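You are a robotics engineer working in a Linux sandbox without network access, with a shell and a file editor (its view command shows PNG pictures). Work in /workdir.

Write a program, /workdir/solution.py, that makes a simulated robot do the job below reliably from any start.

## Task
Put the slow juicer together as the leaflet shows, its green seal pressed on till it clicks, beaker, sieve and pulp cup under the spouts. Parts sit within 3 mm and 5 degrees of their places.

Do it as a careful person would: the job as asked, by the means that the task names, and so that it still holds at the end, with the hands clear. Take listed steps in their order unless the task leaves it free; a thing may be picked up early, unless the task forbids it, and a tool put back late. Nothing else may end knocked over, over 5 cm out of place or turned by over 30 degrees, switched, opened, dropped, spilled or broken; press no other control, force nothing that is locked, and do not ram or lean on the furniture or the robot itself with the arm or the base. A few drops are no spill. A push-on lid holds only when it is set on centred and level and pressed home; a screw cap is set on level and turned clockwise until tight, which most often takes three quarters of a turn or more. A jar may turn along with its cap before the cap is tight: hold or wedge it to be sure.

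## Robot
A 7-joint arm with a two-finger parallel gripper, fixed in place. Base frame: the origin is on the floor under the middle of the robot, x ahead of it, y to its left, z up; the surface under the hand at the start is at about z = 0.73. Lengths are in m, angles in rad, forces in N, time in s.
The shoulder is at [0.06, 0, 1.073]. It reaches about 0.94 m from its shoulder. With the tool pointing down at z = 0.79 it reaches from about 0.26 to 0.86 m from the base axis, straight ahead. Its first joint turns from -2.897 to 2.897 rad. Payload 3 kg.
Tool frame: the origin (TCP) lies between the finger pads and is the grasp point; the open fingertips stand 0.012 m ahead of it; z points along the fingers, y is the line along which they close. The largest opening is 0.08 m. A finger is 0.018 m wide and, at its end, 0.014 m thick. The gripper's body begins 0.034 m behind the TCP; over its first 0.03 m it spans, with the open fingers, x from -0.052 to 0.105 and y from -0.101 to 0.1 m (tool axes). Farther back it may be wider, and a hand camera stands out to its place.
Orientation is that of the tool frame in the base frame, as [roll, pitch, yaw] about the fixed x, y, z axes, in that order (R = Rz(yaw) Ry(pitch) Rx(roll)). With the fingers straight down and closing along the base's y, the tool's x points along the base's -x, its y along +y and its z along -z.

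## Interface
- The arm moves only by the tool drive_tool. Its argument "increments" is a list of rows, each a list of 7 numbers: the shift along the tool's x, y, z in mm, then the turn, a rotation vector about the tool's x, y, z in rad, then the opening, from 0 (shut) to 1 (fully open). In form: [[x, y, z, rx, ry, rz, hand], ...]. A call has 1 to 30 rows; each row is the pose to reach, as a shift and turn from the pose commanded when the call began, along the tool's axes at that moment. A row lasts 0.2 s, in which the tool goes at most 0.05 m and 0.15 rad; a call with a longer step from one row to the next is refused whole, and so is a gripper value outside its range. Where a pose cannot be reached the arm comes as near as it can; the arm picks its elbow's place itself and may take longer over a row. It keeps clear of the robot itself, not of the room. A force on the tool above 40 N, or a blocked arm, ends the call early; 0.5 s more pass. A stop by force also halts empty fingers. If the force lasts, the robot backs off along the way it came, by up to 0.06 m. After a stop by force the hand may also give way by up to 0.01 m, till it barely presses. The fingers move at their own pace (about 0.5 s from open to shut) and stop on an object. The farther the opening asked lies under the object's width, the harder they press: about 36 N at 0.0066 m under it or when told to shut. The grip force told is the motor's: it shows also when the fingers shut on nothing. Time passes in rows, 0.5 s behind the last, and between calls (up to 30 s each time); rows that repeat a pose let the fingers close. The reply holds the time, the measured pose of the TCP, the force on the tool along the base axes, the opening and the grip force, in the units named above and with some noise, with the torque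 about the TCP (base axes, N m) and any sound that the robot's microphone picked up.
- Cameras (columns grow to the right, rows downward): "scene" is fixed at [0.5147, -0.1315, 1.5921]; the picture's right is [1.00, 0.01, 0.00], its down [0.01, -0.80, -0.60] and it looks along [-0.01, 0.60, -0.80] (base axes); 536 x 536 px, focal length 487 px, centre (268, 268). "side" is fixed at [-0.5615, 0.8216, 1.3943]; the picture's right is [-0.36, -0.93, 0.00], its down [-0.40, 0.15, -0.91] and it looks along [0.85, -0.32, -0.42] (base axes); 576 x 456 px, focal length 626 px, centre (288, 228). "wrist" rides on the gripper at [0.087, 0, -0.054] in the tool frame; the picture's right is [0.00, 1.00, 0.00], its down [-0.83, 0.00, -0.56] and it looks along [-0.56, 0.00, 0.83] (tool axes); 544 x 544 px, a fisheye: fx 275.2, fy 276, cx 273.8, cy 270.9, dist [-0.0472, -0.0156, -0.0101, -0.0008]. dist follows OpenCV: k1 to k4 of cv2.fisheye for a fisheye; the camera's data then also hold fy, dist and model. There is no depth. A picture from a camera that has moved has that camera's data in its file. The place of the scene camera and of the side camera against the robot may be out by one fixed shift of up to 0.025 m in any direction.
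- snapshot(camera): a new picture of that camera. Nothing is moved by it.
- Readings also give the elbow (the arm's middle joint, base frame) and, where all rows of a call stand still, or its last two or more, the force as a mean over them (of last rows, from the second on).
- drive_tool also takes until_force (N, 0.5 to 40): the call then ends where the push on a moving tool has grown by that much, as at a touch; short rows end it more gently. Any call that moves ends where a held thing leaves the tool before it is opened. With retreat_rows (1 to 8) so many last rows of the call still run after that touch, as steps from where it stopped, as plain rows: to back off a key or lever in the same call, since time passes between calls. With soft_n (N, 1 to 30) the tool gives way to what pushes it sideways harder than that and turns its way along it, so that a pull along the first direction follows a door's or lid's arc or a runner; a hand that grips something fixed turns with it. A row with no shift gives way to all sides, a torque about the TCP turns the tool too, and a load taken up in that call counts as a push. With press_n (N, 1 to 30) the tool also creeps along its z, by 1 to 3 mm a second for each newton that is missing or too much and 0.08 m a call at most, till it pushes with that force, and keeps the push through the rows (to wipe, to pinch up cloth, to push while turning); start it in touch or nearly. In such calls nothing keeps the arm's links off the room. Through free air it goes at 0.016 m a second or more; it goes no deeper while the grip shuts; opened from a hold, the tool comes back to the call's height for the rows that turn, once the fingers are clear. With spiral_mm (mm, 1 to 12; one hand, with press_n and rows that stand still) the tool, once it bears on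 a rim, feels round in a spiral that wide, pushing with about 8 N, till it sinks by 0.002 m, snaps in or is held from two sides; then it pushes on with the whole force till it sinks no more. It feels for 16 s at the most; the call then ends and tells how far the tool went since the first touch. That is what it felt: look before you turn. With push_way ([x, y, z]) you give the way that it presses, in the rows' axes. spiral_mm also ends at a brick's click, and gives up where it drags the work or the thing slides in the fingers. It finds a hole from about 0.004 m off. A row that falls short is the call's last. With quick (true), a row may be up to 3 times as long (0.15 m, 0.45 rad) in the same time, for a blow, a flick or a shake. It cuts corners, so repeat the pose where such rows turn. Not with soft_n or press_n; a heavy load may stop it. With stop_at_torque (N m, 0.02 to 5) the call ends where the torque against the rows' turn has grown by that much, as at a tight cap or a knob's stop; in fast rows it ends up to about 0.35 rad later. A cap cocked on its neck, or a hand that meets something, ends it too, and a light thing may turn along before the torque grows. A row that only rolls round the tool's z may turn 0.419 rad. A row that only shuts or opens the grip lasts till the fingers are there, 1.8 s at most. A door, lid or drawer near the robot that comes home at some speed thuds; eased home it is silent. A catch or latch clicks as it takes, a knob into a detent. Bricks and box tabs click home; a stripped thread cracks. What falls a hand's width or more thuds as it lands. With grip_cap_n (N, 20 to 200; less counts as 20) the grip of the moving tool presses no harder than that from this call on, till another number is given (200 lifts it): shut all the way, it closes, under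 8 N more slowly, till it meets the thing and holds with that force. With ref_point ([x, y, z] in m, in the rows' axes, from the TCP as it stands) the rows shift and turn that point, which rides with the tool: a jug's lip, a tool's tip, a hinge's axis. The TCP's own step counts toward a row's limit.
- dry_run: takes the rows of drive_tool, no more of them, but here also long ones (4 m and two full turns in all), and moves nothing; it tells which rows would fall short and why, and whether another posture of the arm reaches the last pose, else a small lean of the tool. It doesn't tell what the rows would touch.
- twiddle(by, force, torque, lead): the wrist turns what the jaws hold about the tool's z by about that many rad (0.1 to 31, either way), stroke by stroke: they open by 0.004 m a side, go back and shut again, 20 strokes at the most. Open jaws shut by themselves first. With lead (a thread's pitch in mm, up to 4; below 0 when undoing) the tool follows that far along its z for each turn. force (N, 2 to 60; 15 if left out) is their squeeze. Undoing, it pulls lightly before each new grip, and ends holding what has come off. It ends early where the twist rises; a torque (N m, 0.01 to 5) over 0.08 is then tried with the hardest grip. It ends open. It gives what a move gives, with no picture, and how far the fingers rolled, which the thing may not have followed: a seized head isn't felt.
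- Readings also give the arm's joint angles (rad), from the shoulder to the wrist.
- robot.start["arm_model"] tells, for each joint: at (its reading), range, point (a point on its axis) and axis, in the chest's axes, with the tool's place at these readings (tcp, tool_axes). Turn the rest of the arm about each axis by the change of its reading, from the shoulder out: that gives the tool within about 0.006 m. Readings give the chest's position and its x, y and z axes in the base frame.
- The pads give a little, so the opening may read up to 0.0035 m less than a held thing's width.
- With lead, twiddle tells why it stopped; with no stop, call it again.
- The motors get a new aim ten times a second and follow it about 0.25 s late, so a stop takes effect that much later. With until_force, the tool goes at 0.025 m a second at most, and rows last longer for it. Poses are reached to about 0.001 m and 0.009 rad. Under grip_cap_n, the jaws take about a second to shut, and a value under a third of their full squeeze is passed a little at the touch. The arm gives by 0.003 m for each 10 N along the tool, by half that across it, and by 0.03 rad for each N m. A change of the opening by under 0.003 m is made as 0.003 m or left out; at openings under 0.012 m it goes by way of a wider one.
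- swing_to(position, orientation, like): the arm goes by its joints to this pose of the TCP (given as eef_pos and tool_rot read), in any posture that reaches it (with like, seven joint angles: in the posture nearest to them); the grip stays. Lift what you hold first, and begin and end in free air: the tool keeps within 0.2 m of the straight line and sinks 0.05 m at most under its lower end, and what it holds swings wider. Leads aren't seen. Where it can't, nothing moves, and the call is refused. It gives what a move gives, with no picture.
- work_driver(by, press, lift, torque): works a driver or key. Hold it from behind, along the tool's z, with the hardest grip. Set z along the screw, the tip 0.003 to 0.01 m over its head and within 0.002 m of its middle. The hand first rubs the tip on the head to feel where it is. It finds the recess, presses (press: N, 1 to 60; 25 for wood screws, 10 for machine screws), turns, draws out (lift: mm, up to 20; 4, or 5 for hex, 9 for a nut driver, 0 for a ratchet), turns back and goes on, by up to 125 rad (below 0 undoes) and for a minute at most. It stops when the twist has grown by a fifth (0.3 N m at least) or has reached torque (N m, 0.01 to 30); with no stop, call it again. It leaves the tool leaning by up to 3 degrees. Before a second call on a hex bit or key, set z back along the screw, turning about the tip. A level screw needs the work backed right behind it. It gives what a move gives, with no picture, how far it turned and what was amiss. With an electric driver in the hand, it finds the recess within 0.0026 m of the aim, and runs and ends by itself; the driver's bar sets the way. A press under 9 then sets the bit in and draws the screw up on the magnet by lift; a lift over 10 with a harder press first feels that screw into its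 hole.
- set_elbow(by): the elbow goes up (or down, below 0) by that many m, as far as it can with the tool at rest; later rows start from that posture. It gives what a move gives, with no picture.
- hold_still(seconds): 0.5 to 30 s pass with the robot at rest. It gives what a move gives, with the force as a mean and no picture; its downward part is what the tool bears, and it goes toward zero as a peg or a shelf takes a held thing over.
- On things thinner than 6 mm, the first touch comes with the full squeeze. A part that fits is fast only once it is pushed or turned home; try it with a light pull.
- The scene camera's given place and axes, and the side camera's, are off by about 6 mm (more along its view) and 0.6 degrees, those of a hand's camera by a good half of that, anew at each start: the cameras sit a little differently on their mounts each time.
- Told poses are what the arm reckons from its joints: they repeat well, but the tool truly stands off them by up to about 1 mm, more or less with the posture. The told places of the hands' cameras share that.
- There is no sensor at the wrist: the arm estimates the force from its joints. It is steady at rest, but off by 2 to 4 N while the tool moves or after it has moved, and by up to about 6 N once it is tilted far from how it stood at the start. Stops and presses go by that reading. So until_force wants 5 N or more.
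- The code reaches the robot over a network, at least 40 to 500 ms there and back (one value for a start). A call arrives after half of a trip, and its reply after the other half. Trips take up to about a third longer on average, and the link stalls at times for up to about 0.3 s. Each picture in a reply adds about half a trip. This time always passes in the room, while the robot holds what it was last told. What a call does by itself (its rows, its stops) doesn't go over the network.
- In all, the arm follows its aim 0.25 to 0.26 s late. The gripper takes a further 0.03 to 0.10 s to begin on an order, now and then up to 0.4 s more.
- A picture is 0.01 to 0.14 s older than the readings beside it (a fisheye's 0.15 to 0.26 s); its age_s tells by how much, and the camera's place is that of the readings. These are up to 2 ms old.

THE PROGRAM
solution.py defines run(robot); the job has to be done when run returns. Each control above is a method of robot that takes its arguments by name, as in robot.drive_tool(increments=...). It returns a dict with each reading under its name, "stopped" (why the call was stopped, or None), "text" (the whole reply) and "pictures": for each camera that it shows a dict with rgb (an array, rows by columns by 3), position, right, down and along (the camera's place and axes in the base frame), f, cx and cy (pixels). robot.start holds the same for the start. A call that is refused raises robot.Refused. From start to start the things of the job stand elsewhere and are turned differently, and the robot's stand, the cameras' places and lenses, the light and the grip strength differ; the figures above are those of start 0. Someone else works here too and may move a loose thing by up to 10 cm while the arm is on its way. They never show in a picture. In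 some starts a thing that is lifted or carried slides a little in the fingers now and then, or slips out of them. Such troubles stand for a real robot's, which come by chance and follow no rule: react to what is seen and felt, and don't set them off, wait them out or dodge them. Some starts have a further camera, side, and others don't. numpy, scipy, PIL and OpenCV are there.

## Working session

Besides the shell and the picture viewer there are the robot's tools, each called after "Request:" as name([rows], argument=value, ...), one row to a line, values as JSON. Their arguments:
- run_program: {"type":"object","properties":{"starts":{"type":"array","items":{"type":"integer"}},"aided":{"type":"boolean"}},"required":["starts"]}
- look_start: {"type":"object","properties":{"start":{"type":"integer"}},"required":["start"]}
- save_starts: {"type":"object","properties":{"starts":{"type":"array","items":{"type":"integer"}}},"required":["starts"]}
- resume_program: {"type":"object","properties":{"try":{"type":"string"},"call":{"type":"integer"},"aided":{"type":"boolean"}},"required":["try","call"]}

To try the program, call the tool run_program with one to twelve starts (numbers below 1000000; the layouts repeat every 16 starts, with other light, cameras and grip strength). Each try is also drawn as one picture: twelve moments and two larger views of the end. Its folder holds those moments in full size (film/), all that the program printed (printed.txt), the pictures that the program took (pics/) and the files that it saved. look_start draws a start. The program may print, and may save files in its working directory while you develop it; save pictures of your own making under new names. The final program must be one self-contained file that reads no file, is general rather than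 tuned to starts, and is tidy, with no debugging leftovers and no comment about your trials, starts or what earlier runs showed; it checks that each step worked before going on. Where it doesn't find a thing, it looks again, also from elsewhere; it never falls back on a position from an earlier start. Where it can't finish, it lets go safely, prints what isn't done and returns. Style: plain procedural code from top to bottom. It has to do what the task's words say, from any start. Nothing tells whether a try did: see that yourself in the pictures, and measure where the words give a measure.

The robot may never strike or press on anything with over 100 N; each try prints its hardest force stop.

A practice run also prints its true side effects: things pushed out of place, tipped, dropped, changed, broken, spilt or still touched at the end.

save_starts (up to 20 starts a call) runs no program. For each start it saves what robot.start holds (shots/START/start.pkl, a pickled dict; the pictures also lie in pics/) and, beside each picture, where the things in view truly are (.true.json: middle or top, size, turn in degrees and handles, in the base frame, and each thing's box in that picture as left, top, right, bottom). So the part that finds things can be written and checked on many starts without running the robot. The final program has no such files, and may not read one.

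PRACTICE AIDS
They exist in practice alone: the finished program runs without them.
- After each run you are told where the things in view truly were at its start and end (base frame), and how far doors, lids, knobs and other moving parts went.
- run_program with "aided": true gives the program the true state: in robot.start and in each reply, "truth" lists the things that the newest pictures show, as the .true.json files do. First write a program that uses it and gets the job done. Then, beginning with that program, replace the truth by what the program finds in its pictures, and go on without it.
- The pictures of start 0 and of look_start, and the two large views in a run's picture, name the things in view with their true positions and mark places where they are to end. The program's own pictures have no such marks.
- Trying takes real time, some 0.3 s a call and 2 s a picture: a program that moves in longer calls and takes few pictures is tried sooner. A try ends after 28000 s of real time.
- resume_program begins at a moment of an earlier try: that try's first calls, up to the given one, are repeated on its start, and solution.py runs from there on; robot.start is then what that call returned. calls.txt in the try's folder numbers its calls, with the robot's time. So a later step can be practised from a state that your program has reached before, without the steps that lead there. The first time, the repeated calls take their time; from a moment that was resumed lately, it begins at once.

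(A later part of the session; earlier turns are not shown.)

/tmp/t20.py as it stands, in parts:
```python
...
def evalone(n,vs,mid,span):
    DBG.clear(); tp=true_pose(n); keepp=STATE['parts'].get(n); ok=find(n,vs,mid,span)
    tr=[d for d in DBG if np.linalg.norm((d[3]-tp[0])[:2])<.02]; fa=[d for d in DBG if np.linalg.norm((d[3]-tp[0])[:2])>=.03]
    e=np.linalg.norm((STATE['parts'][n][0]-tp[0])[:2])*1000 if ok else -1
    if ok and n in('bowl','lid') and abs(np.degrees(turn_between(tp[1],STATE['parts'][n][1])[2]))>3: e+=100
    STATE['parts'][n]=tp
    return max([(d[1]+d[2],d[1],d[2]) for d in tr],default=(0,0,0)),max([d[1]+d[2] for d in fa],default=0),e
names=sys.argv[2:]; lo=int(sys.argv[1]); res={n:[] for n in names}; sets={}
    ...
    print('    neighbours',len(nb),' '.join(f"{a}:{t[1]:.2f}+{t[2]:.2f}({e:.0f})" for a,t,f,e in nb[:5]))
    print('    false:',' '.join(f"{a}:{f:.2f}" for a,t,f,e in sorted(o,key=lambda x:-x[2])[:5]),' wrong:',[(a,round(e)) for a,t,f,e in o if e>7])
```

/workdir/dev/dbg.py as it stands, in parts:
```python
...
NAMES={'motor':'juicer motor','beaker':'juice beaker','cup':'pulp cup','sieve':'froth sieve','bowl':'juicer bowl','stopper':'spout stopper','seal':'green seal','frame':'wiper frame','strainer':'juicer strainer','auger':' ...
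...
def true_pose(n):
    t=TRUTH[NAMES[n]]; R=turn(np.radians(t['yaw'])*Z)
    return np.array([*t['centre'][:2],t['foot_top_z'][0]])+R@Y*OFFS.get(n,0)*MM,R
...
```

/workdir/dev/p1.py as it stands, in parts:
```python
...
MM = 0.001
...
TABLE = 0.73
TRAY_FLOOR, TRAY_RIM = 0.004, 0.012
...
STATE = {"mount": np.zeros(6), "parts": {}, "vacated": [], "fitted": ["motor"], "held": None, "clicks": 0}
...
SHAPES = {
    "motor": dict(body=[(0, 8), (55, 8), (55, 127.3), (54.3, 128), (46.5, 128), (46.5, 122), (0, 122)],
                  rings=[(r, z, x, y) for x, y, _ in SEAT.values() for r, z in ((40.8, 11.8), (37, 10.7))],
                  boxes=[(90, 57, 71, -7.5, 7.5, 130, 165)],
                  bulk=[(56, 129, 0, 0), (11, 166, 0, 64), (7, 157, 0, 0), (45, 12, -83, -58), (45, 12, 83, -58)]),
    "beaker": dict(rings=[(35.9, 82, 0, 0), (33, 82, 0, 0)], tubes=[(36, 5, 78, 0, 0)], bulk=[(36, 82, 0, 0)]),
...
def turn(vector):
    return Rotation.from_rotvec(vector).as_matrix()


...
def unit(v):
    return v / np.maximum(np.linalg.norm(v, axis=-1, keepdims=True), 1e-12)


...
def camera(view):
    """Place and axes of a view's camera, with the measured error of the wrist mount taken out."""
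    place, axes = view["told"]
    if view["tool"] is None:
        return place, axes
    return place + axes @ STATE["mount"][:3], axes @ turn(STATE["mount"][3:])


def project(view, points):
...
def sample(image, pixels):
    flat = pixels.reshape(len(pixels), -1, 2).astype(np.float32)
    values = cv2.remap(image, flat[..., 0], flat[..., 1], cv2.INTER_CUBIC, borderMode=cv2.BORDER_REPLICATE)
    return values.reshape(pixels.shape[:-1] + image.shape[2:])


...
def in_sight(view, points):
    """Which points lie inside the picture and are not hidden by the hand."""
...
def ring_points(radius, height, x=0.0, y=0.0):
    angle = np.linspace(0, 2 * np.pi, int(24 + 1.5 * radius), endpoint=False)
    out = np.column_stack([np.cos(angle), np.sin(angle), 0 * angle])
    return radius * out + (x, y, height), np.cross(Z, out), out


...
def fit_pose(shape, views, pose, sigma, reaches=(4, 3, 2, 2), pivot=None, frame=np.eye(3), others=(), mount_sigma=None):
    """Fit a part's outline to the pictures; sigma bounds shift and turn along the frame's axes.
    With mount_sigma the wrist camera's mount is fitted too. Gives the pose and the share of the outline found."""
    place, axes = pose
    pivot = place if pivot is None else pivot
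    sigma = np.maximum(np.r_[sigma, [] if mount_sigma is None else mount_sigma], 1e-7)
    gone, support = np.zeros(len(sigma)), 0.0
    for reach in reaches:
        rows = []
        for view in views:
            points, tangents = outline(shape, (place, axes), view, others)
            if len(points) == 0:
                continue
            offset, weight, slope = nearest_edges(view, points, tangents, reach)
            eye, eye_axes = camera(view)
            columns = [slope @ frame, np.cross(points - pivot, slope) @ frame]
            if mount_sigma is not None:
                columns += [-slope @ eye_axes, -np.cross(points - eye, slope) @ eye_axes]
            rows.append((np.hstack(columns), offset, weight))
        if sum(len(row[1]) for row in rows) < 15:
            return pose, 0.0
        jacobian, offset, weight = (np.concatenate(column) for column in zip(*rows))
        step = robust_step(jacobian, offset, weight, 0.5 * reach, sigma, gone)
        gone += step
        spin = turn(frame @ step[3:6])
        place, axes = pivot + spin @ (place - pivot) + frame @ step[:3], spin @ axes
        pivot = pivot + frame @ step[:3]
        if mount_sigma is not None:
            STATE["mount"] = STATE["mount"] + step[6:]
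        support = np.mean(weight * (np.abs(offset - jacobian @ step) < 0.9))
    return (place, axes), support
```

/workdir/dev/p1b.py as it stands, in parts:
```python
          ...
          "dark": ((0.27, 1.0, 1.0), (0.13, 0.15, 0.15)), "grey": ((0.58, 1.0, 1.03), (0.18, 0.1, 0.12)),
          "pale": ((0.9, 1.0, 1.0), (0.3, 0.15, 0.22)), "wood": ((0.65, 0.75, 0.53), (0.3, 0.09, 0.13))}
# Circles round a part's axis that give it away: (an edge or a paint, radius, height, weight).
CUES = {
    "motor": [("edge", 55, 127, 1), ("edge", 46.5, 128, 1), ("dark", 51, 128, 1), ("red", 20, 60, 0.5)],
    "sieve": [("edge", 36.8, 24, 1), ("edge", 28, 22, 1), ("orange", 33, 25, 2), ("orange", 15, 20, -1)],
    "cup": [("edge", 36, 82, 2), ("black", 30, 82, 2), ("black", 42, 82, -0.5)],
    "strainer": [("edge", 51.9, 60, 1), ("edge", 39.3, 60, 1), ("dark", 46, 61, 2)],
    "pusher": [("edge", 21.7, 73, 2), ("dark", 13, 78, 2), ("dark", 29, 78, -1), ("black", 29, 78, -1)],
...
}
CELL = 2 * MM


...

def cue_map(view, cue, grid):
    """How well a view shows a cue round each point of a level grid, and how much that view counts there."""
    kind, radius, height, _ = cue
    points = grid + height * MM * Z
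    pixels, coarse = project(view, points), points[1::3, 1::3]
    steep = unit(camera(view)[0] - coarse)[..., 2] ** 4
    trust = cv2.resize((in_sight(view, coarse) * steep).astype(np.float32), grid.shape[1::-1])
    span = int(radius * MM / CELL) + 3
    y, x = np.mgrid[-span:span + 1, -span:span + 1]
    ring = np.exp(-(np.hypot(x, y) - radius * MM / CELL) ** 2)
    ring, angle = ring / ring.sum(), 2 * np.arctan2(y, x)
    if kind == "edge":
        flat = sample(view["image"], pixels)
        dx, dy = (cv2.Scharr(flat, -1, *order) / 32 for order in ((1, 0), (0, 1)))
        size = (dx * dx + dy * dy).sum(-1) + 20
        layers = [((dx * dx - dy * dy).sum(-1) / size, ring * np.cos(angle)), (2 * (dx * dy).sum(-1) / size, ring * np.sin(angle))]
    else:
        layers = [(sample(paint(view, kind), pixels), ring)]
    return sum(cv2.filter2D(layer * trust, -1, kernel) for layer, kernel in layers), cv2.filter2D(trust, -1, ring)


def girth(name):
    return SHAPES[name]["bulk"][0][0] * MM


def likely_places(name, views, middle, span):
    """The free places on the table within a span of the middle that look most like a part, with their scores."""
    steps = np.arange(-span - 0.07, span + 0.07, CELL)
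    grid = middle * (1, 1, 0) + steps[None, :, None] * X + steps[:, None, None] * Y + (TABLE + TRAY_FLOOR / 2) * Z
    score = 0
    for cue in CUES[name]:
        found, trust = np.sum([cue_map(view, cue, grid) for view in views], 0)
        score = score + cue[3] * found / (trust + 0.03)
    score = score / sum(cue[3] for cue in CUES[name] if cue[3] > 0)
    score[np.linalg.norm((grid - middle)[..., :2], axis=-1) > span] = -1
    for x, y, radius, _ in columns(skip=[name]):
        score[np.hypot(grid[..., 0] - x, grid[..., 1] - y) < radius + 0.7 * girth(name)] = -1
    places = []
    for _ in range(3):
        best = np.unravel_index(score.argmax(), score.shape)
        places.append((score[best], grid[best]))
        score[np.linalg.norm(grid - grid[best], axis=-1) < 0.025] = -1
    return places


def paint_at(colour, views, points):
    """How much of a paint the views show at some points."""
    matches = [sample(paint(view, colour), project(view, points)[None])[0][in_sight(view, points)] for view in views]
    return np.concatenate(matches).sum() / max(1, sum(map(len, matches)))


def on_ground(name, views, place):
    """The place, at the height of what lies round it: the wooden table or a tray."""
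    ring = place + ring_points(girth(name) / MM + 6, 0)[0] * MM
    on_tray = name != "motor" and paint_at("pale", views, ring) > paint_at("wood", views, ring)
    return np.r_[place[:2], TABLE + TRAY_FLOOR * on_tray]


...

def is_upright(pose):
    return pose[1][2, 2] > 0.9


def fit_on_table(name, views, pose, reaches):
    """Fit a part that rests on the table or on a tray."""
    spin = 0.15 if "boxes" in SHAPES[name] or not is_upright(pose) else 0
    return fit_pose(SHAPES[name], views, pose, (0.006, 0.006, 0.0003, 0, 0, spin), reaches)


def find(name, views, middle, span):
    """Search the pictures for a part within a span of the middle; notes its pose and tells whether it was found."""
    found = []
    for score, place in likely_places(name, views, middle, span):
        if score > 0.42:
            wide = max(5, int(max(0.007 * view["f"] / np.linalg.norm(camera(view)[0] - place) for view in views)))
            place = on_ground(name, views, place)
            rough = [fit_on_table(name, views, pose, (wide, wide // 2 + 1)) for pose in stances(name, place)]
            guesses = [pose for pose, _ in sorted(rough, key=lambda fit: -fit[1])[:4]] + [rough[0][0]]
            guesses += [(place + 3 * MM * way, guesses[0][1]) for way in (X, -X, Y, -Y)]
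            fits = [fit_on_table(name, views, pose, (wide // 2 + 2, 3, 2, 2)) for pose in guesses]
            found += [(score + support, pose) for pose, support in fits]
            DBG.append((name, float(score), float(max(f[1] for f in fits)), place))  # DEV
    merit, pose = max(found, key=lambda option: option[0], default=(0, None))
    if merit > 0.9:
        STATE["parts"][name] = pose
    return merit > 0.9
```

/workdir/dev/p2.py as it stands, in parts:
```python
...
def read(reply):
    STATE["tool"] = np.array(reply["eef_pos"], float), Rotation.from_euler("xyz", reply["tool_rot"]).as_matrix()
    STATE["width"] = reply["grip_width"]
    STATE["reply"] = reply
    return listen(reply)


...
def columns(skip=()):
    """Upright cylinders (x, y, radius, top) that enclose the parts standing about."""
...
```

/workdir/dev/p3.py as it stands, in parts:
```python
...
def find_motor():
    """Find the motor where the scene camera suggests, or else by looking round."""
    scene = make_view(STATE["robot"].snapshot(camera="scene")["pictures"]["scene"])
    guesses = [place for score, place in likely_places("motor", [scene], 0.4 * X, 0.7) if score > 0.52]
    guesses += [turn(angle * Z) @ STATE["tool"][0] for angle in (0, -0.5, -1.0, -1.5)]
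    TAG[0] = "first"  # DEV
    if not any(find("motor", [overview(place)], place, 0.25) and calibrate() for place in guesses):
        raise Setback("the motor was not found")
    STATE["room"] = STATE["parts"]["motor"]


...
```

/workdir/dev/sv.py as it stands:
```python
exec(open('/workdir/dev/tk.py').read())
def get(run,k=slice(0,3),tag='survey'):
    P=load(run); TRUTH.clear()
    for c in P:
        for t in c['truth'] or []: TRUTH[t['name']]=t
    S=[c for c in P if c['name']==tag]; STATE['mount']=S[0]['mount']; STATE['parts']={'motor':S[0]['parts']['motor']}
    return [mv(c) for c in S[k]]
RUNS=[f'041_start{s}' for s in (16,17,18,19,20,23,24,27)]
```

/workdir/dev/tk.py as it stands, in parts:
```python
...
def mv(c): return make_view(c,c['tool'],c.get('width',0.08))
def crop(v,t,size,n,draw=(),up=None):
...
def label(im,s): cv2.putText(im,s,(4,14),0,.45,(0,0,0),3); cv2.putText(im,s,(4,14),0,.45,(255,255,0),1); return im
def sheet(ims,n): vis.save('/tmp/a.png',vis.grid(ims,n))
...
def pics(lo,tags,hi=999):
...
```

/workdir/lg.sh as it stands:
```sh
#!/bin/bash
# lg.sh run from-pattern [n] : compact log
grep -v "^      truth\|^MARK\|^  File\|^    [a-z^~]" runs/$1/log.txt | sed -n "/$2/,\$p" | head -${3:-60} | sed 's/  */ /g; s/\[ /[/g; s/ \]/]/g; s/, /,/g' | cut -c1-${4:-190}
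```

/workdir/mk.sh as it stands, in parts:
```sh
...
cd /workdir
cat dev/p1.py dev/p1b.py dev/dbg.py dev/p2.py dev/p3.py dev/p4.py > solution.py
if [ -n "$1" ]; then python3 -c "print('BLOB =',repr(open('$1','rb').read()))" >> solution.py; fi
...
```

View /tmp/a.png

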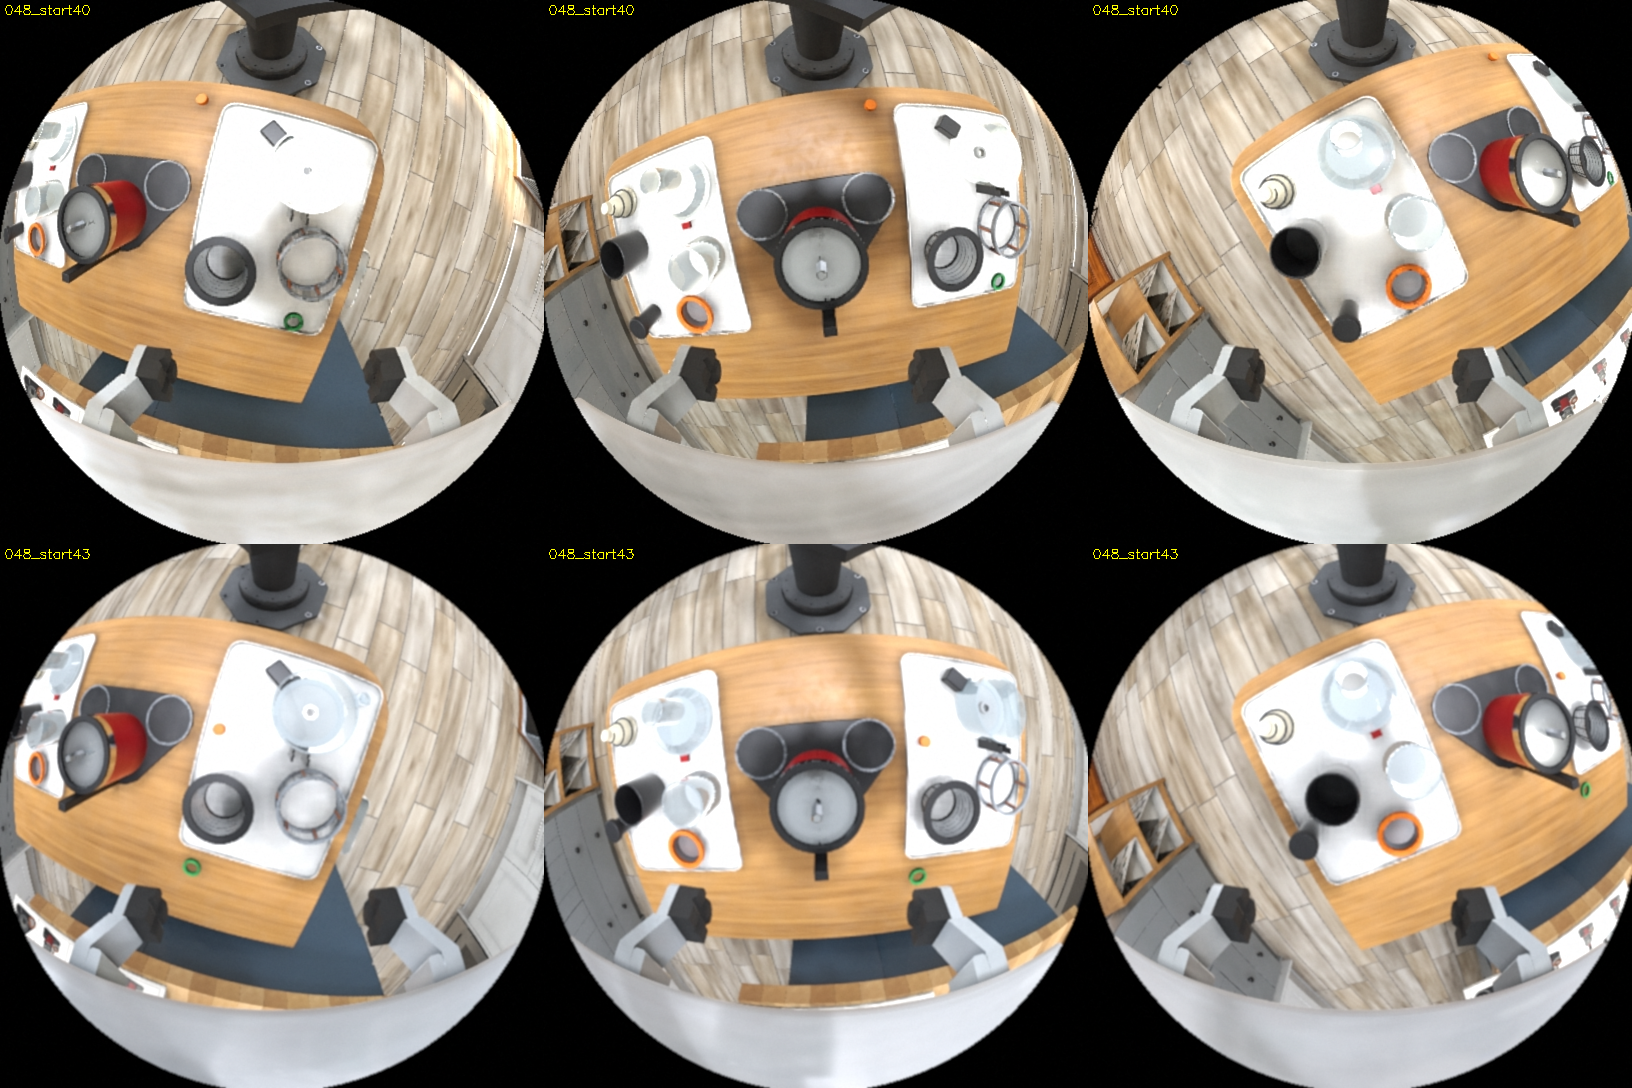

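```bash
cd /workdir; rm -rf dev/old; mkdir dev/old; cp dev/p*.py dev/dbg.py dev/e*.py dev/old/; python3 - <<'E'
import re
def sub(f,a,b,n=1):
    s=open(f).read(); assert s.count(a)>=1,(f,a); open(f,'w').write(s.replace(a,b) if n==0 else s.replace(a,b,n))
f='dev/p1.py'
sub(f,'''            rows.append((np.hstack(columns), offset, weight))
''','''            white = sample(view["image"], project(view, points)[None])[0].min(-1) > 247
            rows.append((np.hstack(columns), offset, weight, np.maximum(weight, np.where(white, 0.3, 1))))
''')
sub(f,'jacobian, offset, weight = (np.concatenate','jacobian, offset, weight, due = (np.concatenate')
sub(f,'support = np.mean(weight * (np.abs(offset - jacobian @ step) < 0.9))','support = weight @ (np.abs(offset - jacobian @ step) < 0.9) / due.sum()')
sub(f,'Gives the pose and the share of the outline found."""','Gives the pose and the share of the outline found,\n    in which edges lost in glare count for little."""')
f='dev/p1b.py'
sub(f,'''"wood": ((0.65, 0.75, 0.53), (0.3, 0.09, 0.13))}''','''"wood": ((0.65, 0.75, 0.53), (0.3, 0.09, 0.13)),
          "drab": ((0.35, 1.0, 1.0), (0.28, 0.15, 0.15)), "warm": ((0.9, 0.55, 0.35), (0.5, 0.35, 0.3))}''')
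sub(f,'''CELL = 2 * MM
''','''# What is left to see of a part in glare: a spot (x, y, z in the part's frame) and the cues round it.
SPOTS = {"bowl": ((59, -41.5, 0), [("drab", 7, 25, 1), ("drab", 29, 25, -1)]),
         "lid": ((0, 65.5, 0), [("warm", 3, 9, 1), ("warm", 18, 9, -1)]),
         "stopper": ((0, 0, 0), [("warm", 4, 16, 1), ("warm", 21, 16, -1)])}
CELL = 2 * MM
LEVEL = TABLE + TRAY_FLOOR / 2
''')
s=open(f).read()
a=s.index('def likely_places'); b=s.index('def paint_at')
s=s[:a]+'''def likely_places(name, cues, views, middle, span):
    """The free places on the table within a span of the middle that best show the cues of a part, with their scores."""
    steps = np.arange(-span - 0.07, span + 0.07, CELL)
    grid = middle * (1, 1, 0) + steps[None, :, None] * X + steps[:, None, None] * Y + LEVEL * Z
    score = 0
    for cue in cues:
        found, trust = np.sum([cue_map(view, cue, grid) for view in views], 0)
        score = score + cue[3] * found / (trust + 0.03)
    score = score / sum(cue[3] for cue in cues if cue[3] > 0)
    score[np.linalg.norm((grid - middle)[..., :2], axis=-1) > span] = -1
    for x, y, radius, _ in columns(skip=[name]):
        score[np.hypot(grid[..., 0] - x, grid[..., 1] - y) < radius + 0.7 * cues[0][1] * MM] = -1
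    places = []
    for _ in range(3):
        best = np.unravel_index(score.argmax(), score.shape)
        places.append((score[best], grid[best]))
        score[np.linalg.norm(grid - grid[best], axis=-1) < 0.025] = -1
    return places


'''+s[b:]
a=s.index('def on_ground'); b=s.index('def is_upright')
s=s[:a]+'''def on_ground(name, views, pose):
    """The pose, at the height of what lies round it: the wooden table or a tray."""
    ring = np.r_[pose[0][:2], LEVEL] + ring_points(girth(name) / MM + 6, 0)[0] * MM
    on_tray = name != "motor" and paint_at("pale", views, ring) > paint_at("wood", views, ring)
    return np.r_[pose[0][:2], TABLE + TRAY_FLOOR * on_tray + (0 if is_upright(pose) else girth(name))], pose[1]


def stances(name, place, spot):
    """The ways in which a part may stand or lie with a spot of it at a place."""
    if "boxes" in SHAPES[name]:
        return [(place - turn(angle * Z) @ spot, turn(angle * Z)) for angle in np.radians(np.arange(0, 360, 6))]
    lying = [turn(angle * Z) @ turn(np.pi / 2 * Y) for angle in np.radians(np.arange(0, 360, 20)) if name == "stopper"]
    return [(place, np.eye(3))] + [(place + 9 * MM * Z - 13 * MM * axes[:, 2], axes) for axes in lying]


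'''+s[b:]
a=s.index('def find(')
s=s[:a]+'''def best_fit(name, views, place, spot):
    """The pose and support of a part with a spot of it near a place."""
    wide = max(5, int(max(0.007 * view["f"] / np.linalg.norm(camera(view)[0] - place) for view in views)))
    rough = [fit_on_table(name, views, pose, (wide, wide // 2 + 1)) for pose in stances(name, place, spot)]
    guesses = [pose for pose, _ in sorted(rough, key=lambda fit: -fit[1])[:4]] + [rough[0][0]]
    guesses += [(guesses[0][0] + 3 * MM * way, guesses[0][1]) for way in (X, -X, Y, -Y)]
    fits = [fit_on_table(name, views, on_ground(name, views, pose), (wide // 2 + 2, 3, 2, 2)) for pose in guesses]
    return max(fits, key=lambda fit: fit[1])


def find(name, views, middle, span):
    """Search the pictures for a part within a span of the middle; notes its pose and tells whether it was found."""
    found = []
    for spot, cues in [((0, 0, 0), CUES[name])] + [SPOTS[name] for _ in SPOTS.keys() & {name}]:
        spot = np.array(spot) * MM
        for score, place in likely_places(name, cues, views, middle, span + np.linalg.norm(spot)):
            if score > 0.42:
                pose, support = best_fit(name, views, place, spot)
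                DBG.append((name, float(score), float(support), pose[0] + (0 if is_upright(pose) else 0.012) * pose[1][:, 2]))  # DEV
                if support > 0.3 and score + support > 0.9:
                    found.append((score + support, pose))
    if found:
        STATE["parts"][name] = max(found, key=lambda option: option[0])[1]
    return bool(found)
'''
open(f,'w').write(s)
sub('dev/p3.py','likely_places("motor", [scene]','likely_places("motor", CUES["motor"], [scene]')
sub('/tmp/t20.py','max([d[1]+d[2] for d in fa],default=0),e','max([(d[1]+d[2],d[1],d[2]) for d in fa if d[2]>.25],default=(0,0,0)),e')
sub('/tmp/t20.py','''f"{a}:{f:.2f}" for a,t,f,e in sorted(o,key=lambda x:-x[2])''','''f"{a}:{f[1]:.2f}+{f[2]:.2f}" for a,t,f,e in sorted(o,key=lambda x:-x[2][0])''')
sub('/tmp/t20.py',"e=np.linalg.norm((STATE['parts'][n][0]-tp[0])[:2])*1000 if ok else -1","P=STATE['parts'].get(n); e=np.linalg.norm((P[0]+(0 if is_upright(P) else .011)*P[1][:,2]-tp[0])[:2])*1000 if ok else -1")
E
(python3 /tmp/t20.py 41 lid 2>&1 | cut -c1-260) > /tmp/o1.txt & (python3 /tmp/t20.py 41 bowl stopper beaker 2>&1 | cut -c1-260 > /tmp/o2.txt); wait; cat /tmp/o1.txt /tmp/o2.txt
```

```text
lid 16 low: 40S:0.63+0.50(2) 16S:0.81+0.44(3) 19S:0.83+0.42(3) 24S:0.72+0.54(1) 13T:0.63+0.67(1) 43S:0.89+0.42(1) 20S:0.84+0.49(3) | med 1.34
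    neighbours 17 43n:0.49+0.36(232) 43n:0.77+0.44(1) 37n:0.66+0.58(1) 32n:0.66+0.60(1) 43n:0.87+0.40(1)
    false: 37S:0.96+0.30 20S:0.95+0.28 27S:0.96+0.27 17S:0.96+0.27 43S:0.93+0.29  wrong: [('43n', 232)]
bowl 22 low: 43L:0.65+0.47(1) 37T:0.57+0.59(1) 13T:0.57+0.61(2) 16S:0.76+0.43(3) 43T:0.66+0.54(1) 32T:0.60+0.64(1) 19S:0.74+0.51(2) | med 1.35
    neighbours 0 
    false: 19S:0.53+0.62 37S:0.58+0.40 20S:0.54+0.42 13L:0.69+0.27 24S:0.54+0.42  wrong: []
stopper 22 low: 40S:0.56+0.74(3) 32T:0.52+0.83(1) 16S:0.72+0.64(4) 24S:0.78+0.60(2) 19S:0.94+0.57(2) 32L:0.84+0.73(1) 23S:0.84+0.75(2) | med 1.75
    neighbours 4 43n:0.91+0.74(4) 32n:0.88+0.81(1) 13n:0.87+0.95(0) 37n:0.95+0.98(1)
    false: 37n:0.53+0.72 37L:0.67+0.57 32S:0.61+0.60 43S:0.63+0.53 24S:0.58+0.56  wrong: []
beaker 26 low: 43S:0.66+0.40(1) 19S:0.64+0.43(4) 43L:0.72+0.37(4) 16S:0.68+0.48(2) 40S:0.66+0.50(2) 13L:0.70+0.48(1) 20S:0.69+0.52(3) | med 1.26
    neighbours 0 
    false: 16S:0.42+0.41 20S:0.42+0.37 13S:0.42+0.36 13S:0.43+0.36 32S:0.43+0.31  wrong: []
```

```bash
cd /workdir; cat > /tmp/t23.py <<'E'
exec(open('/workdir/dev/sv.py').read())
ims=[]
for run,n in (('048_start32','stopper'),('048_start43','stopper'),('041_start24','stopper'),('041_start19','bowl'),('048_start37','bowl'),('048_start37','lid')):
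    vs=get(run); m=STATE['parts']['motor'][0]
    STATE['parts']={k:true_pose(k) for k in list(CUES)[:list(CUES).index(n)] if NAMES[k] in TRUTH}
    DBG.clear(); find(n,vs,m,.6); tp=true_pose(n)
    for d in DBG:
        if np.linalg.norm((d[3]-tp[0])[:2])>.03 and d[1]+d[2]>.95:
            v=min(vs,key=lambda v:np.linalg.norm(camera(v)[0]-d[3]))
            ims.append(label(crop(v,d[3],.08 if n=='stopper' else .25,220,[d[3][None]]),f"{run[9:]} {n} {d[1]:.2f}+{d[2]:.2f}"))
for r,c in pics(48,['locate stopper']):
    if r=='048_37':
        v=mv(c); find('stopper',[v],c['parts']['stopper'][0],.13)
        for d in DBG: ims.append(label(crop(v,d[3],.08,220,[d[3][None]]),f"37L {d[1]:.2f}+{d[2]:.2f}"))
        break
sheet(ims,6)
E
python3 /tmp/t23.py
```

```text
(no output)
```

View /tmp/a.png

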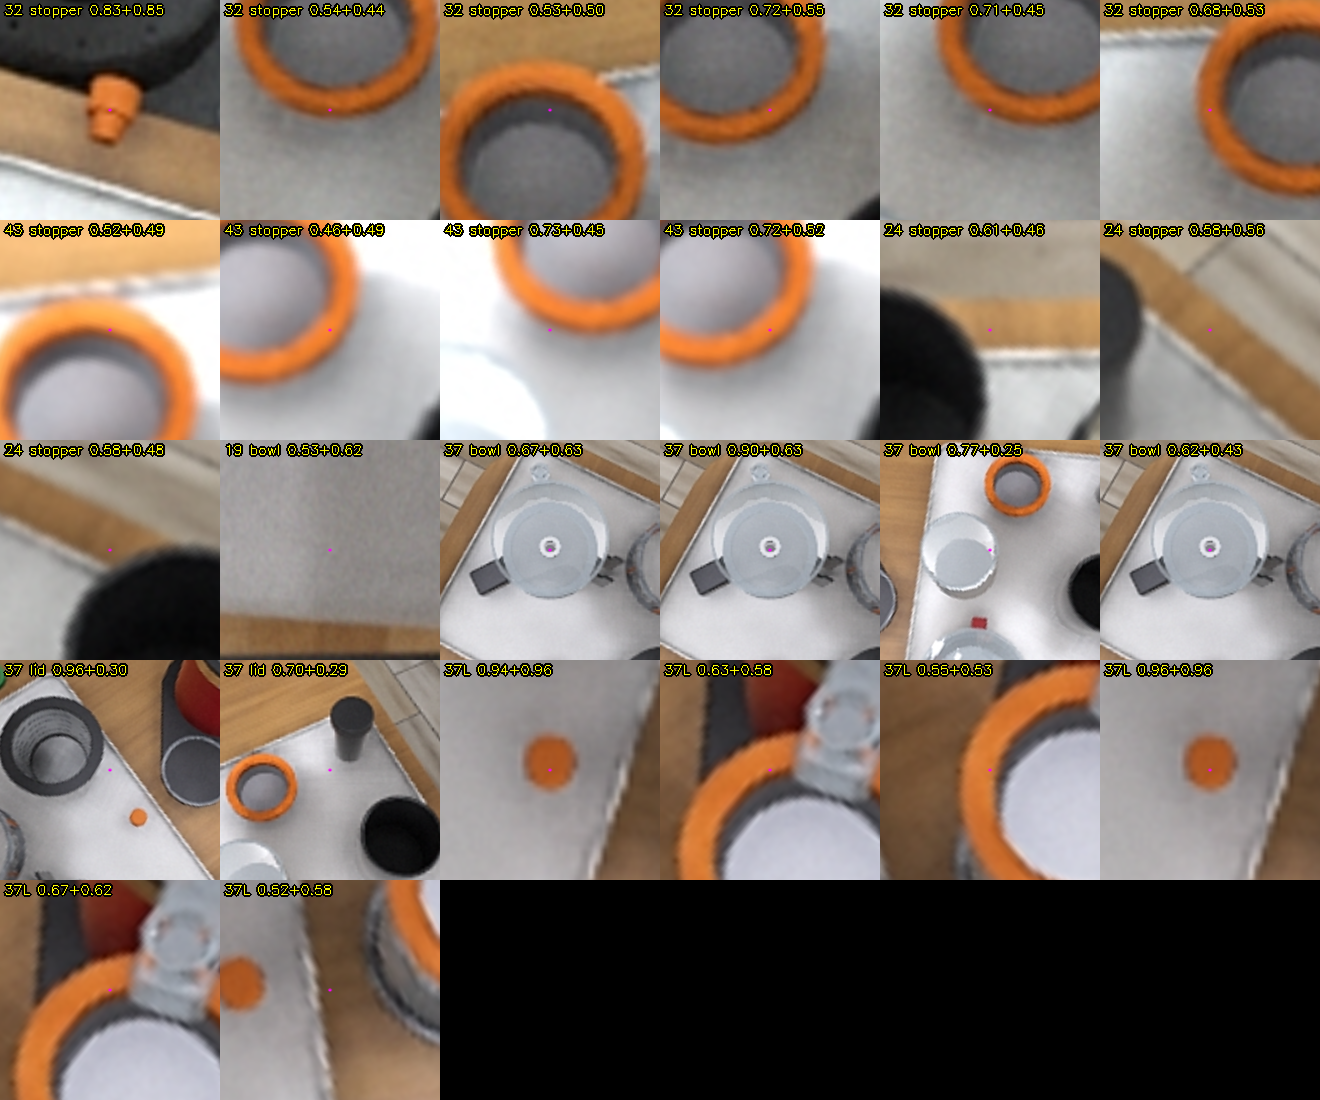

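```bash
cd /workdir; cat > /tmp/sub.py <<'E'
def sub(f,a,b,n=1):
    f='/workdir/dev/'+f if not f.startswith('/') else f
    s=open(f).read(); assert s.count(a)>=1,(f,a); open(f,'w').write(s.replace(a,b) if n==0 else s.replace(a,b,n))
def between(f,a,b,new):
    f='/workdir/dev/'+f; s=open(f).read(); i=s.index(a); j=s.index(b,i) if b else len(s); open(f,'w').write(s[:i]+new+s[j:])
E
python3 - <<'E'
exec(open('/tmp/sub.py').read())
f='p1b.py'
sub(f,'("drab", 29, 25, -1)','("drab", 29, 25, -1.5)'); sub(f,'("warm", 18, 9, -1)','("warm", 18, 9, -1.5)'); sub(f,'("warm", 21, 16, -1)','("warm", 21, 16, -1.5)')
between(f,'def cue_map','    span = int(radius','''def view_weights(name, view, grid):
    """How much a view counts on a level grid: most from straight above, and not where other parts stand in the way."""
    points, eye = grid[1::3, 1::3] + 10 * MM * Z, camera(view)[0]
    weights = in_sight(view, points) * unit(eye - points)[..., 2] ** 4
    for x, y, radius, top in columns(skip=[name, "beaker", "bowl", "frame", "lid"]):
        passing = points + (eye - points) * (top - LEVEL - 10 * MM) / (eye[2] - LEVEL - 10 * MM)
        weights[np.hypot(passing[..., 0] - x, passing[..., 1] - y) < radius] *= 0.01
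    return cv2.resize(weights.astype(np.float32), grid.shape[1::-1])


def cue_map(view, cue, grid, trust):
    """How well a view shows a cue round each point of a level grid, and how much that view counts there."""
    kind, radius, height, _ = cue
    points = grid + height * MM * Z
    pixels = project(view, points)
    trust = trust * cv2.resize(in_sight(view, points[1::3, 1::3]).astype(np.float32), grid.shape[1::-1])
''')
sub(f,'''    score = 0
    for cue in cues:
        found, trust = np.sum([cue_map(view, cue, grid) for view in views], 0)
''','''    score, weights = 0, [view_weights(name, view, grid) for view in views]
    for cue in cues:
        found, trust = np.sum([cue_map(view, cue, grid, weight) for view, weight in zip(views, weights)], 0)
''')
sub(f,'weights = in_sight(view, points) * unit(eye - points)[..., 2] ** 4','weights = unit(eye - points)[..., 2] ** 4')
between(f,'def find(',None,'''def find(name, views, middle, span):
    """Search the pictures for a part within a span of the middle; notes its pose and tells whether it was found."""
    searches, found = [(np.zeros(3), CUES[name], 1.0)], []
    if name in SPOTS:
        searches.append((np.array(SPOTS[name][0]) * MM, SPOTS[name][1], 0.55))
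    for spot, cues, most in searches:
        for score, place in likely_places(name, cues, views, middle, span + np.linalg.norm(spot)):
            if score > 0.42:
                pose, support = best_fit(name, views, place, spot)
                merit = min(score, most) + support
                if support > 0.3 and merit > 0.9 and any(in_sight(view, pose[0][None])[0] for view in views):
                    found.append((merit, pose))
                DBG.append((name, float(min(score, most)), float(support), pose[0] + (0 if is_upright(pose) else 0.012) * pose[1][:, 2]))  # DEV
    if found:
        STATE["parts"][name] = max(found, key=lambda option: option[0])[1]
    return bool(found)
''')
E
(python3 /tmp/t20.py 41 lid seal 2>&1 | cut -c1-260) > /tmp/o1.txt & (python3 /tmp/t20.py 41 bowl stopper beaker auger pusher 2>&1 | cut -c1-260 > /tmp/o2.txt); wait; cat /tmp/o1.txt /tmp/o2.txt; ./lg.sh 048_start37 "take stopper" 50
```

```text
lid 16 low: 43S:0.59+0.40(2) 16S:0.60+0.42(3) 40S:0.56+0.50(2) 13L:0.62+0.46(0) 19S:0.67+0.42(3) 20S:0.69+0.49(3) 23S:0.68+0.53(1) | med 1.25
    neighbours 17 43n:0.49+0.36(-1) 43n:0.55+0.40(1) 40n:0.55+0.44(1) 43n:0.63+0.44(1) 37n:0.57+0.56(1)
    false: 40n:0.53+0.45 13S:0.53+0.42 32S:0.52+0.41 13S:0.52+0.42 20S:0.51+0.40  wrong: []
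seal 20 low: 19S:0.69+0.57(6) 16S:0.74+0.57(2) 43S:0.68+0.68(1) 20S:0.74+0.63(4) 27S:0.74+0.77(2) 23S:0.74+0.77(1) 18S:0.74+0.79(2) | med 1.67
    neighbours 1 37n:0.82+0.87(1)
    false: 19S:0.00+0.00 16S:0.00+0.00 43S:0.00+0.00 20S:0.00+0.00 27S:0.00+0.00  wrong: []
bowl 22 low: 40S:0.55+0.49(2) 43S:0.59+0.49(1) 16S:0.66+0.43(3) 43L:0.65+0.47(1) 37L:0.60+0.53(0) 43T:0.59+0.54(1) 13L:0.59+0.56(1) | med 1.2
    neighbours 0 
    false: 43L:0.53+0.34 13S:0.55+0.30 13S:0.55+0.30 32S:0.55+0.30 19S:0.55+0.30  wrong: []
stopper 22 low: 19S:0.67+0.57(2) 40S:0.56+0.74(3) 43S:0.55+0.80(1) 16S:0.72+0.64(4) 32T:0.54+0.83(1) 24S:0.78+0.60(2) 32L:0.84+0.73(1) | med 1.73
    neighbours 4 43n:0.55+0.74(4) 32n:0.88+0.81(1) 13n:0.87+0.95(0) 37n:0.94+0.98(1)
    false: 37n:0.59+0.78 37L:0.62+0.54 32S:0.48+0.60 13S:0.47+0.56 24S:0.46+0.56  wrong: []
beaker 26 low: 43S:0.66+0.40(1) 19S:0.64+0.43(4) 43L:0.72+0.37(4) 16S:0.68+0.48(2) 40S:0.66+0.50(2) 13L:0.70+0.48(1) 20S:0.68+0.52(3) | med 1.26
    neighbours 0 
    false: 16S:0.43+0.41 24S:0.44+0.36 13S:0.47+0.33 32S:0.47+0.31 40S:0.43+0.35  wrong: []
auger 16 low: 13T:0.61+0.52(1) 43S:0.63+0.64(4) 19S:0.71+0.58(3) 16S:0.68+0.64(3) 40S:0.62+0.73(2) 17S:0.66+0.69(1) 24S:0.68+0.68(2) | med 1.37
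    neighbours 12 43n:0.62+0.60(6) 32n:0.63+0.61(1) 32n:0.63+0.66(2) 40n:0.65+0.72(3) 13n:0.64+0.75(1)
    false: 40n:0.43+0.55 40S:0.43+0.47 13L:0.47+0.43 13n:0.45+0.43 43S:0.42+0.40  wrong: []
pusher 16 low: 13T:0.72+0.61(2) 16S:0.77+0.57(2) 19S:0.80+0.55(4) 27S:0.87+0.51(1) 18S:0.75+0.63(2) 20S:0.75+0.63(4) 43S:0.86+0.52(1) | med 1.44
    neighbours 18 43n:0.89+0.50(1) 43n:0.88+0.52(1) 40n:0.76+0.69(1) 37n:0.76+0.69(0) 32n:0.77+0.70(1)
    false: 13n:0.46+0.33 37S:0.48+0.32 24S:0.47+0.30 18S:0.47+0.29 23S:0.46+0.30  wrong: []
 take stopper [190. -40.] err [-0.5 0.2 0.] [(0.93,0.97)]
 gripped stopper t 626.5 p [0.2358,0.4768,0.7575] F [2.7,0.8,2.3] w 0.0168 26.3
 grip stopper [-14.6 0.6 18.9] moved [-0.1 0.9 0.4] [-0.4 -0.5 -1.2] [0.81,0.76,0.4] true [-13.9 0.4 18.8] tilt 0
 down stopper [0. 0. 0.]: high by 4.9 t 640.4 p [0.3213,0.4168,0.9077] F [1.5,2.0,1.4] w 0.0168 26.1
 press -0.6@4 -2.0@6 -3.6@9 -4.5@11 -5.9@12
 stopper [-0.8 0.7 1.2] lean [-1.1 -0.7] 0.94
 press -0.8@5 -1.2@9 -2.0@13 -2.7@15 -2.8@19 -2.8@19
 stopper [-0.4 0.6 -0.2] lean [-2.4 -1.4] 0.94
 press -0.5@5 -0.8@9 -0.9@15 -0.9@17 -0.9@24 -0.9@24
 stopper [0.2 0.9 0.4] lean [-2.8 -1.] 0.94
 press -0.1@6 -1.0@8 -1.0@12 -1.0@17 -1.1@22 -1.1@26
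 stopper [0.6 2.4 0.5] lean [-3.5 -0.8] 0.93
 press -0.5@6 -0.7@12 -0.7@15 -0.9@20 -1.0@24 -1.1@29
 stopper [0.9 2. -0.2] lean [-3. 0.1] 0.93
 press -0.1@5 -0.6@10 -0.8@14 -1.0@16 -1.1@22 -1.5@26 -1.6@31
 stopper [1.1 1. 0.2] lean [-3.4 -0.7] 0.95
stopper: it does not go home
 press -0.4@6 -0.9@10 -1.4@14 -1.4@18 -1.4@19 -1.3@20
 stopper [1.2 -0.3 0.] lean [-3. -0.3] 0.93
 press -0.3@5 -1.1@10 -1.1@14 -1.2@18 -1.3@24 -1.3@24
 stopper [1.1 -0.1 0.4] lean [-3.3 -0.7] 0.95
 press 0.0@6 -1.1@8 -1.4@13 -1.6@17 -1.6@22 -1.7@28
 stopper [1.3 0.1 -0.] lean [-3. -1.3] 0.95
 press -0.3@5 -0.6@11 -0.8@15 -0.8@20 -0.9@25 -1.0@28
 stopper [1.5 0.3 0.1] lean [-3.5 -1.4] 0.94
 press -0.4@6 -0.9@10 -1.0@13 -1.3@18 -1.4@23 -1.5@28 -1.6@33
 stopper [1.5 0.2 0.4] lean [-3.7 -0.8] 0.95
stopper: it does not go home
 press -0.7@6 -1.2@9 -1.2@14 -1.3@19 -1.3@19 -1.3@20
 stopper [1.8 0.3 0.1] lean [-4. -1.7] 0.94
 press -0.5@3 -1.1@7 -1.2@13 -1.3@17 -1.4@22 -1.4@23
 stopper [1.4 0.6 0.] lean [-3.1 -1.3] 0.96
 press -0.2@5 -0.5@9 -1.1@13 -1.1@17 -1.3@22 -1.3@27
 stopper [1.2 -0.7 0.2] lean [-2.7 -0.8] 0.95
 press -0.5@3 -1.1@7 -1.3@12 -1.4@17 -1.4@22 -1.5@27 -1.6@31
 stopper [1.4 -0.5 0.4] lean [-3.1 -1.4] 0.95
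 press -0.5@5 -0.7@8 -1.1@13 -1.2@19 -1.3@23 -1.3@28 -1.3@32
 stopper [1.5 -1. 0.3] lean [-2.9 -0.2] 0.92
stopper: it does not go home
 press -0.8@3 -1.1@6 -1.5@12 -1.6@17 -1.7@22 -1.6@22
 stopper [1.8 -0.2 0.] lean [-3.5 -1.2] 0.95
 press -0.6@4 -1.0@7 -1.1@12 -1.3@17 -1.6@22 -1.6@21 -1.6@26
 stopper [1.6 0.1 0.4] lean [-3.1 -1.7] 0.96
 press -0.9@3 -1.2@10 -1.3@13 -1.5@18 -1.6@23 -1.7@28
 stopper [1.3 -0.6 0.1] lean [-2.7 -0.3] 0.94
 press 0.0@6 -0.8@8 -1.3@12 -1.3@18 -1.3@23 -1.4@28
 stopper [1.5 -0.1 -0.1] lean [-2.8 -2.2] 0.91
 press -0.4@6 -0.7@10 -0.8@14 -0.9@18 -0.9@23 -0.9@28 -1.1@32
 stopper [1.8 -0.1 0.3] lean [-4.2 -1.6] 0.92
stopper: it does not go home
```

```bash
cd /workdir; ./lg.sh 048_start32 "take bowl" 70 200
```

```text
 take bowl [45. 0.] err [-0.9 0.2 0.3] 2.1d [(0.58,0.54)]
 gripped bowl t 312.7 p [0.218,0.4813,0.8004] F [-0.9,-1.2,0.7] w 0.0037 27.7
 grip bowl [-0.1 54. 66.7] moved [-1.2 0.1 0.3] [0.2 -0.1 0.6] [0.54,0.42,0.22] true [-0.1 53.1 67.4] tilt 0
 down bowl [0. 0. 0.]: high by 30.0 t 329.2 p [0.5099,0.364,0.9482] F [-2.4,-0.8,-0.3] w 0.0037 28.3
 down bowl [1.2 0. 0.]: high by 33.4 t 344.9 p [0.5111,0.3629,0.9516] F [-0.8,-1.3,1.4] w 0.0037 27.9
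 down bowl [-1.2 0. 0.]: high by 31.2 t 360.4 p [0.5085,0.3641,0.9494] F [-4.2,-3.5,3.1] w 0.0037 27.9
 down bowl [-0.6 1. 0.]: high by 31.0 t 367.3 p [0.5095,0.3642,0.9492] F [-3.1,-2.6,0.0] w 0.0037 28.3
 down bowl [0.6 -1. 0.]: high by 33.8 t 382.6 p [0.5112,0.3632,0.952] F [-2.0,-0.3,-0.6] w 0.0037 28.1
 down bowl [0.6 1. 0.]: high by 32.2 t 388.0 p [0.5099,0.365,0.9504] F [-3.8,0.7,-1.0] w 0.0037 27.7
 down bowl [-0.6 -1. 0.]: high by 29.6 t 393.6 p [0.5093,0.3629,0.9478] F [-2.1,-0.8,0.3] w 0.0037 28.7
 down bowl [2.4 0. 0.]: high by 33.7 t 402.0 p [0.5126,0.3631,0.9519] F [-1.3,-0.6,0.9] w 0.0037 27.4
 down bowl [-2.4 0. 0.]: high by 31.2 t 407.5 p [0.5076,0.364,0.9494] F [-1.6,1.1,0.0] w 0.0037 28.3
 down bowl [-1.2 2.1 0.]: high by 34.1 t 422.6 p [0.5092,0.366,0.9523] F [-1.9,0.4,-2.5] w 0.0037 28.1
 down bowl [1.2 -2.1 0.]: high by 33.6 t 431.2 p [0.5117,0.3623,0.9518] F [-1.9,0.8,-0.4] w 0.0037 27.9
 down bowl [1.2 2.1 0.]: high by 33.7 t 439.9 p [0.5119,0.3656,0.9519] F [-1.8,-0.5,-1.8] w 0.0037 27.9
 down bowl [-1.2 -2.1 0.]: high by 29.3 t 455.4 p [0.5087,0.3627,0.9475] F [-2.1,-0.5,-1.9] w 0.0037 28.5
bowl: it does not go in
 set down bowl high by 0.3 t 478.1 p [0.2183,0.4808,0.8009] F [0.0,-1.3,-0.7] w 0.0037 29.0
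 take bowl [45. 0.] err [-0.5 -0. 0.4] 6.6d [(0.6,0.54)]
 gripped bowl t 505.7 p [0.2223,0.4862,0.8007] F [-2.5,-1.5,1.5] w 0.003 27.4
 grip bowl [3.2 53.3 65.6] moved [-2.8 -0.6 -0.9] [0.6 -2.1 0.9] [0.33,0.18,0.18] true [-0.4 53.5 67.8] tilt 0
 down bowl [0. 0. 0.]: high by 37.6 t 527.0 p [0.5116,0.3647,0.9542] F [-2.1,-1.3,-1.8] w 0.003 28.2
 down bowl [1.2 0. 0.]: high by 35.4 t 539.3 p [0.5127,0.3642,0.952] F [-3.5,-2.5,0.3] w 0.003 27.8
 down bowl [-1.2 0. 0.]: high by 35.4 t 544.6 p [0.5102,0.3639,0.952] F [-2.1,-1.3,0.7] w 0.003 28.2
 down bowl [-0.6 1. 0.]: high by 35.1 t 551.5 p [0.5102,0.3656,0.9517] F [-1.7,-0.7,-1.2] w 0.0026 28.7
 down bowl [0.6 -1. 0.]: high by 35.2 t 563.6 p [0.5116,0.3632,0.9518] F [-2.5,0.2,0.1] w 0.0026 28.1
 down bowl [0.6 1. 0.]: high by 35.9 t 578.9 p [0.5118,0.3656,0.9525] F [-1.2,0.2,-2.9] w 0.0026 28.0
 down bowl [-0.6 -1. 0.]: high by 35.5 t 585.8 p [0.5107,0.3633,0.9521] F [-2.4,-0.8,-0.7] w 0.0026 27.5
 down bowl [2.4 0. 0.]: high by 34.9 t 591.0 p [0.5141,0.3638,0.9515] F [-2.7,-1.4,2.0] w 0.0026 28.4
 down bowl [-2.4 0. 0.]: high by 35.3 t 598.0 p [0.5084,0.3642,0.9519] F [-0.9,-1.5,-2.3] w 0.0026 27.8
 down bowl [-1.2 2.1 0.]: high by 35.2 t 601.6 p [0.5103,0.3661,0.9518] F [-1.6,-1.2,-0.4] w 0.0026 28.0
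 down bowl [1.2 -2.1 0.]: high by 35.8 t 616.8 p [0.5119,0.3625,0.9524] F [-2.0,0.2,-2.3] w 0.0026 28.1
 down bowl [1.2 2.1 0.]: high by 35.4 t 620.3 p [0.5128,0.366,0.952] F [-1.7,-0.1,-2.0] w 0.0026 27.9
 down bowl [-1.2 -2.1 0.]: high by 34.9 t 635.8 p [0.5106,0.3618,0.9515] F [-1.8,-1.7,0.2] w 0.0026 27.9
bowl: it does not go in
 set down bowl high by 2.1 t 657.6 p [0.2213,0.4848,0.8011] F [-0.6,-1.6,-0.7] w 0.0026 28.1
 LOCATE bowl True [6. 8. -2.] err [0.2 1.7 0.1] 0.4d [(0.65,0.6)]
 take bowl [39. 0.] err [-0.4 0.5 0.3] -0.5d [(0.6,0.52)]
 gripped bowl t 689.0 p [0.2179,0.4822,0.8003] F [-0.8,-1.2,1.9] w 0.0037 28.1
 grip bowl [-0.3 54.2 66.6] moved [-0.1 -0.6 0.6] [0.4 -0.5 -0.1] [0.54,0.45,0.2] true [-0.3 53.6 67.5] tilt 1
 down bowl [0. 0. 0.]: high by 0.0 t 706.4 p [0.5115,0.3638,0.9182] F [-1.2,-1.0,-0.9] w 0.0037 28.4
 inspect bowl [0.3 0.2 -0.4] [0.5 -0. 0.3] 0.56 err [-1.2 1.6 -0.1] -1.0d
 take stopper [45. 20.] err [-6.9 -7.5 3.8] [(0.52,0.41)]
stopper: it is no longer where it was
 take stopper [45. 0.] err [6.5 7.9 13.] LYING [(0.72,0.78)]
stopper: it is no longer where it was
 take stopper [46. 20.] err [5.5 7.6 13.1] LYING [(0.53,0.79)]
 gripped stopper t 791.3 p [0.1607,0.3614,0.7462] F [-1.6,-0.3,2.1] w 0.0166 28.3
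SHORT [0.1604 0.361 0.8643] [0.3766 0.4186 0.9977]
stopper: the arm fell short
 set down stopper high by -0.3 t 814.0 p [0.1629,0.5006,0.7501] F [-3.0,0.2,1.7] w 0.0166 27.5
 take stopper [49. 20.] err [5.9 7.3 12.8] LYING [(0.59,0.89)]
 gripped stopper t 847.7 p [0.1632,0.5007,0.7501] F [-1.2,0.0,1.4] w 0.0166 27.9
 grip stopper [-20.3 -1.5 14.5] moved [-0.5 -0.9 -0.4] [0.4 0.4 1.1] [0.76,0.7,0.54] true [-20.6 -0.4 15.6] tilt 0
 down stopper [0. 0. 0.]: high by 6.2 t 867.7 p [0.3866,0.4195,0.9092] F [-1.1,-0.2,1.9] w 0.0166 28.3
 press -1.2@5 -2.5@7 -3.2@10 -4.7@12 -5.9@15
 stopper [0.1 0.4 1.6] lean [-0.3 0.] 0.93
 press -0.8@6 -1.0@9 -2.2@13 -2.6@15 -3.4@19 -3.4@19
 stopper [0.9 -0.5 -0.1] lean [-1.9 -1.1] 0.94
 take seal [180. -30.] err [-0.1 0.9 0.] [(0.85,0.89)]
 gripped seal t 966.1 p [0.5594,0.6407,0.7472] F [0.4,0.1,0.1] w 0.0314 1.9
 set down seal high by -2.4 t 988.8 p [0.1782,0.5183,0.7491] F [-0.5,-0.5,2.4] w 0.0311 0.8
 take seal [45. 0.] err [-0.5 0. -0.] [(0.84,0.91)]
 gripped seal t 1015.8 p [0.179,0.5182,0.7486] F [-1.0,-0.7,0.7] w 0.0314 1.8
 grip seal [-0.1 0.3 19.7] moved [-0.6 0.1 5.1] [-0. -2.1 -0.] [0.29,0.61,0.33] true [-0.1 0.2 19.1] tilt 0
 seal down t 1031.6 p [0.4727,0.4028,0.894] F [-1.0,-0.5,0.9] w 0.0322 3.5
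 seal [0.5 0.6 18.9] tilt 23.4 high -138.0 0.16
seal: it is not in its place
 seal [0.3 0.5 18.5] tilt 23.2 high -135.0 0.16
 NOT FOUND ['seal']
```

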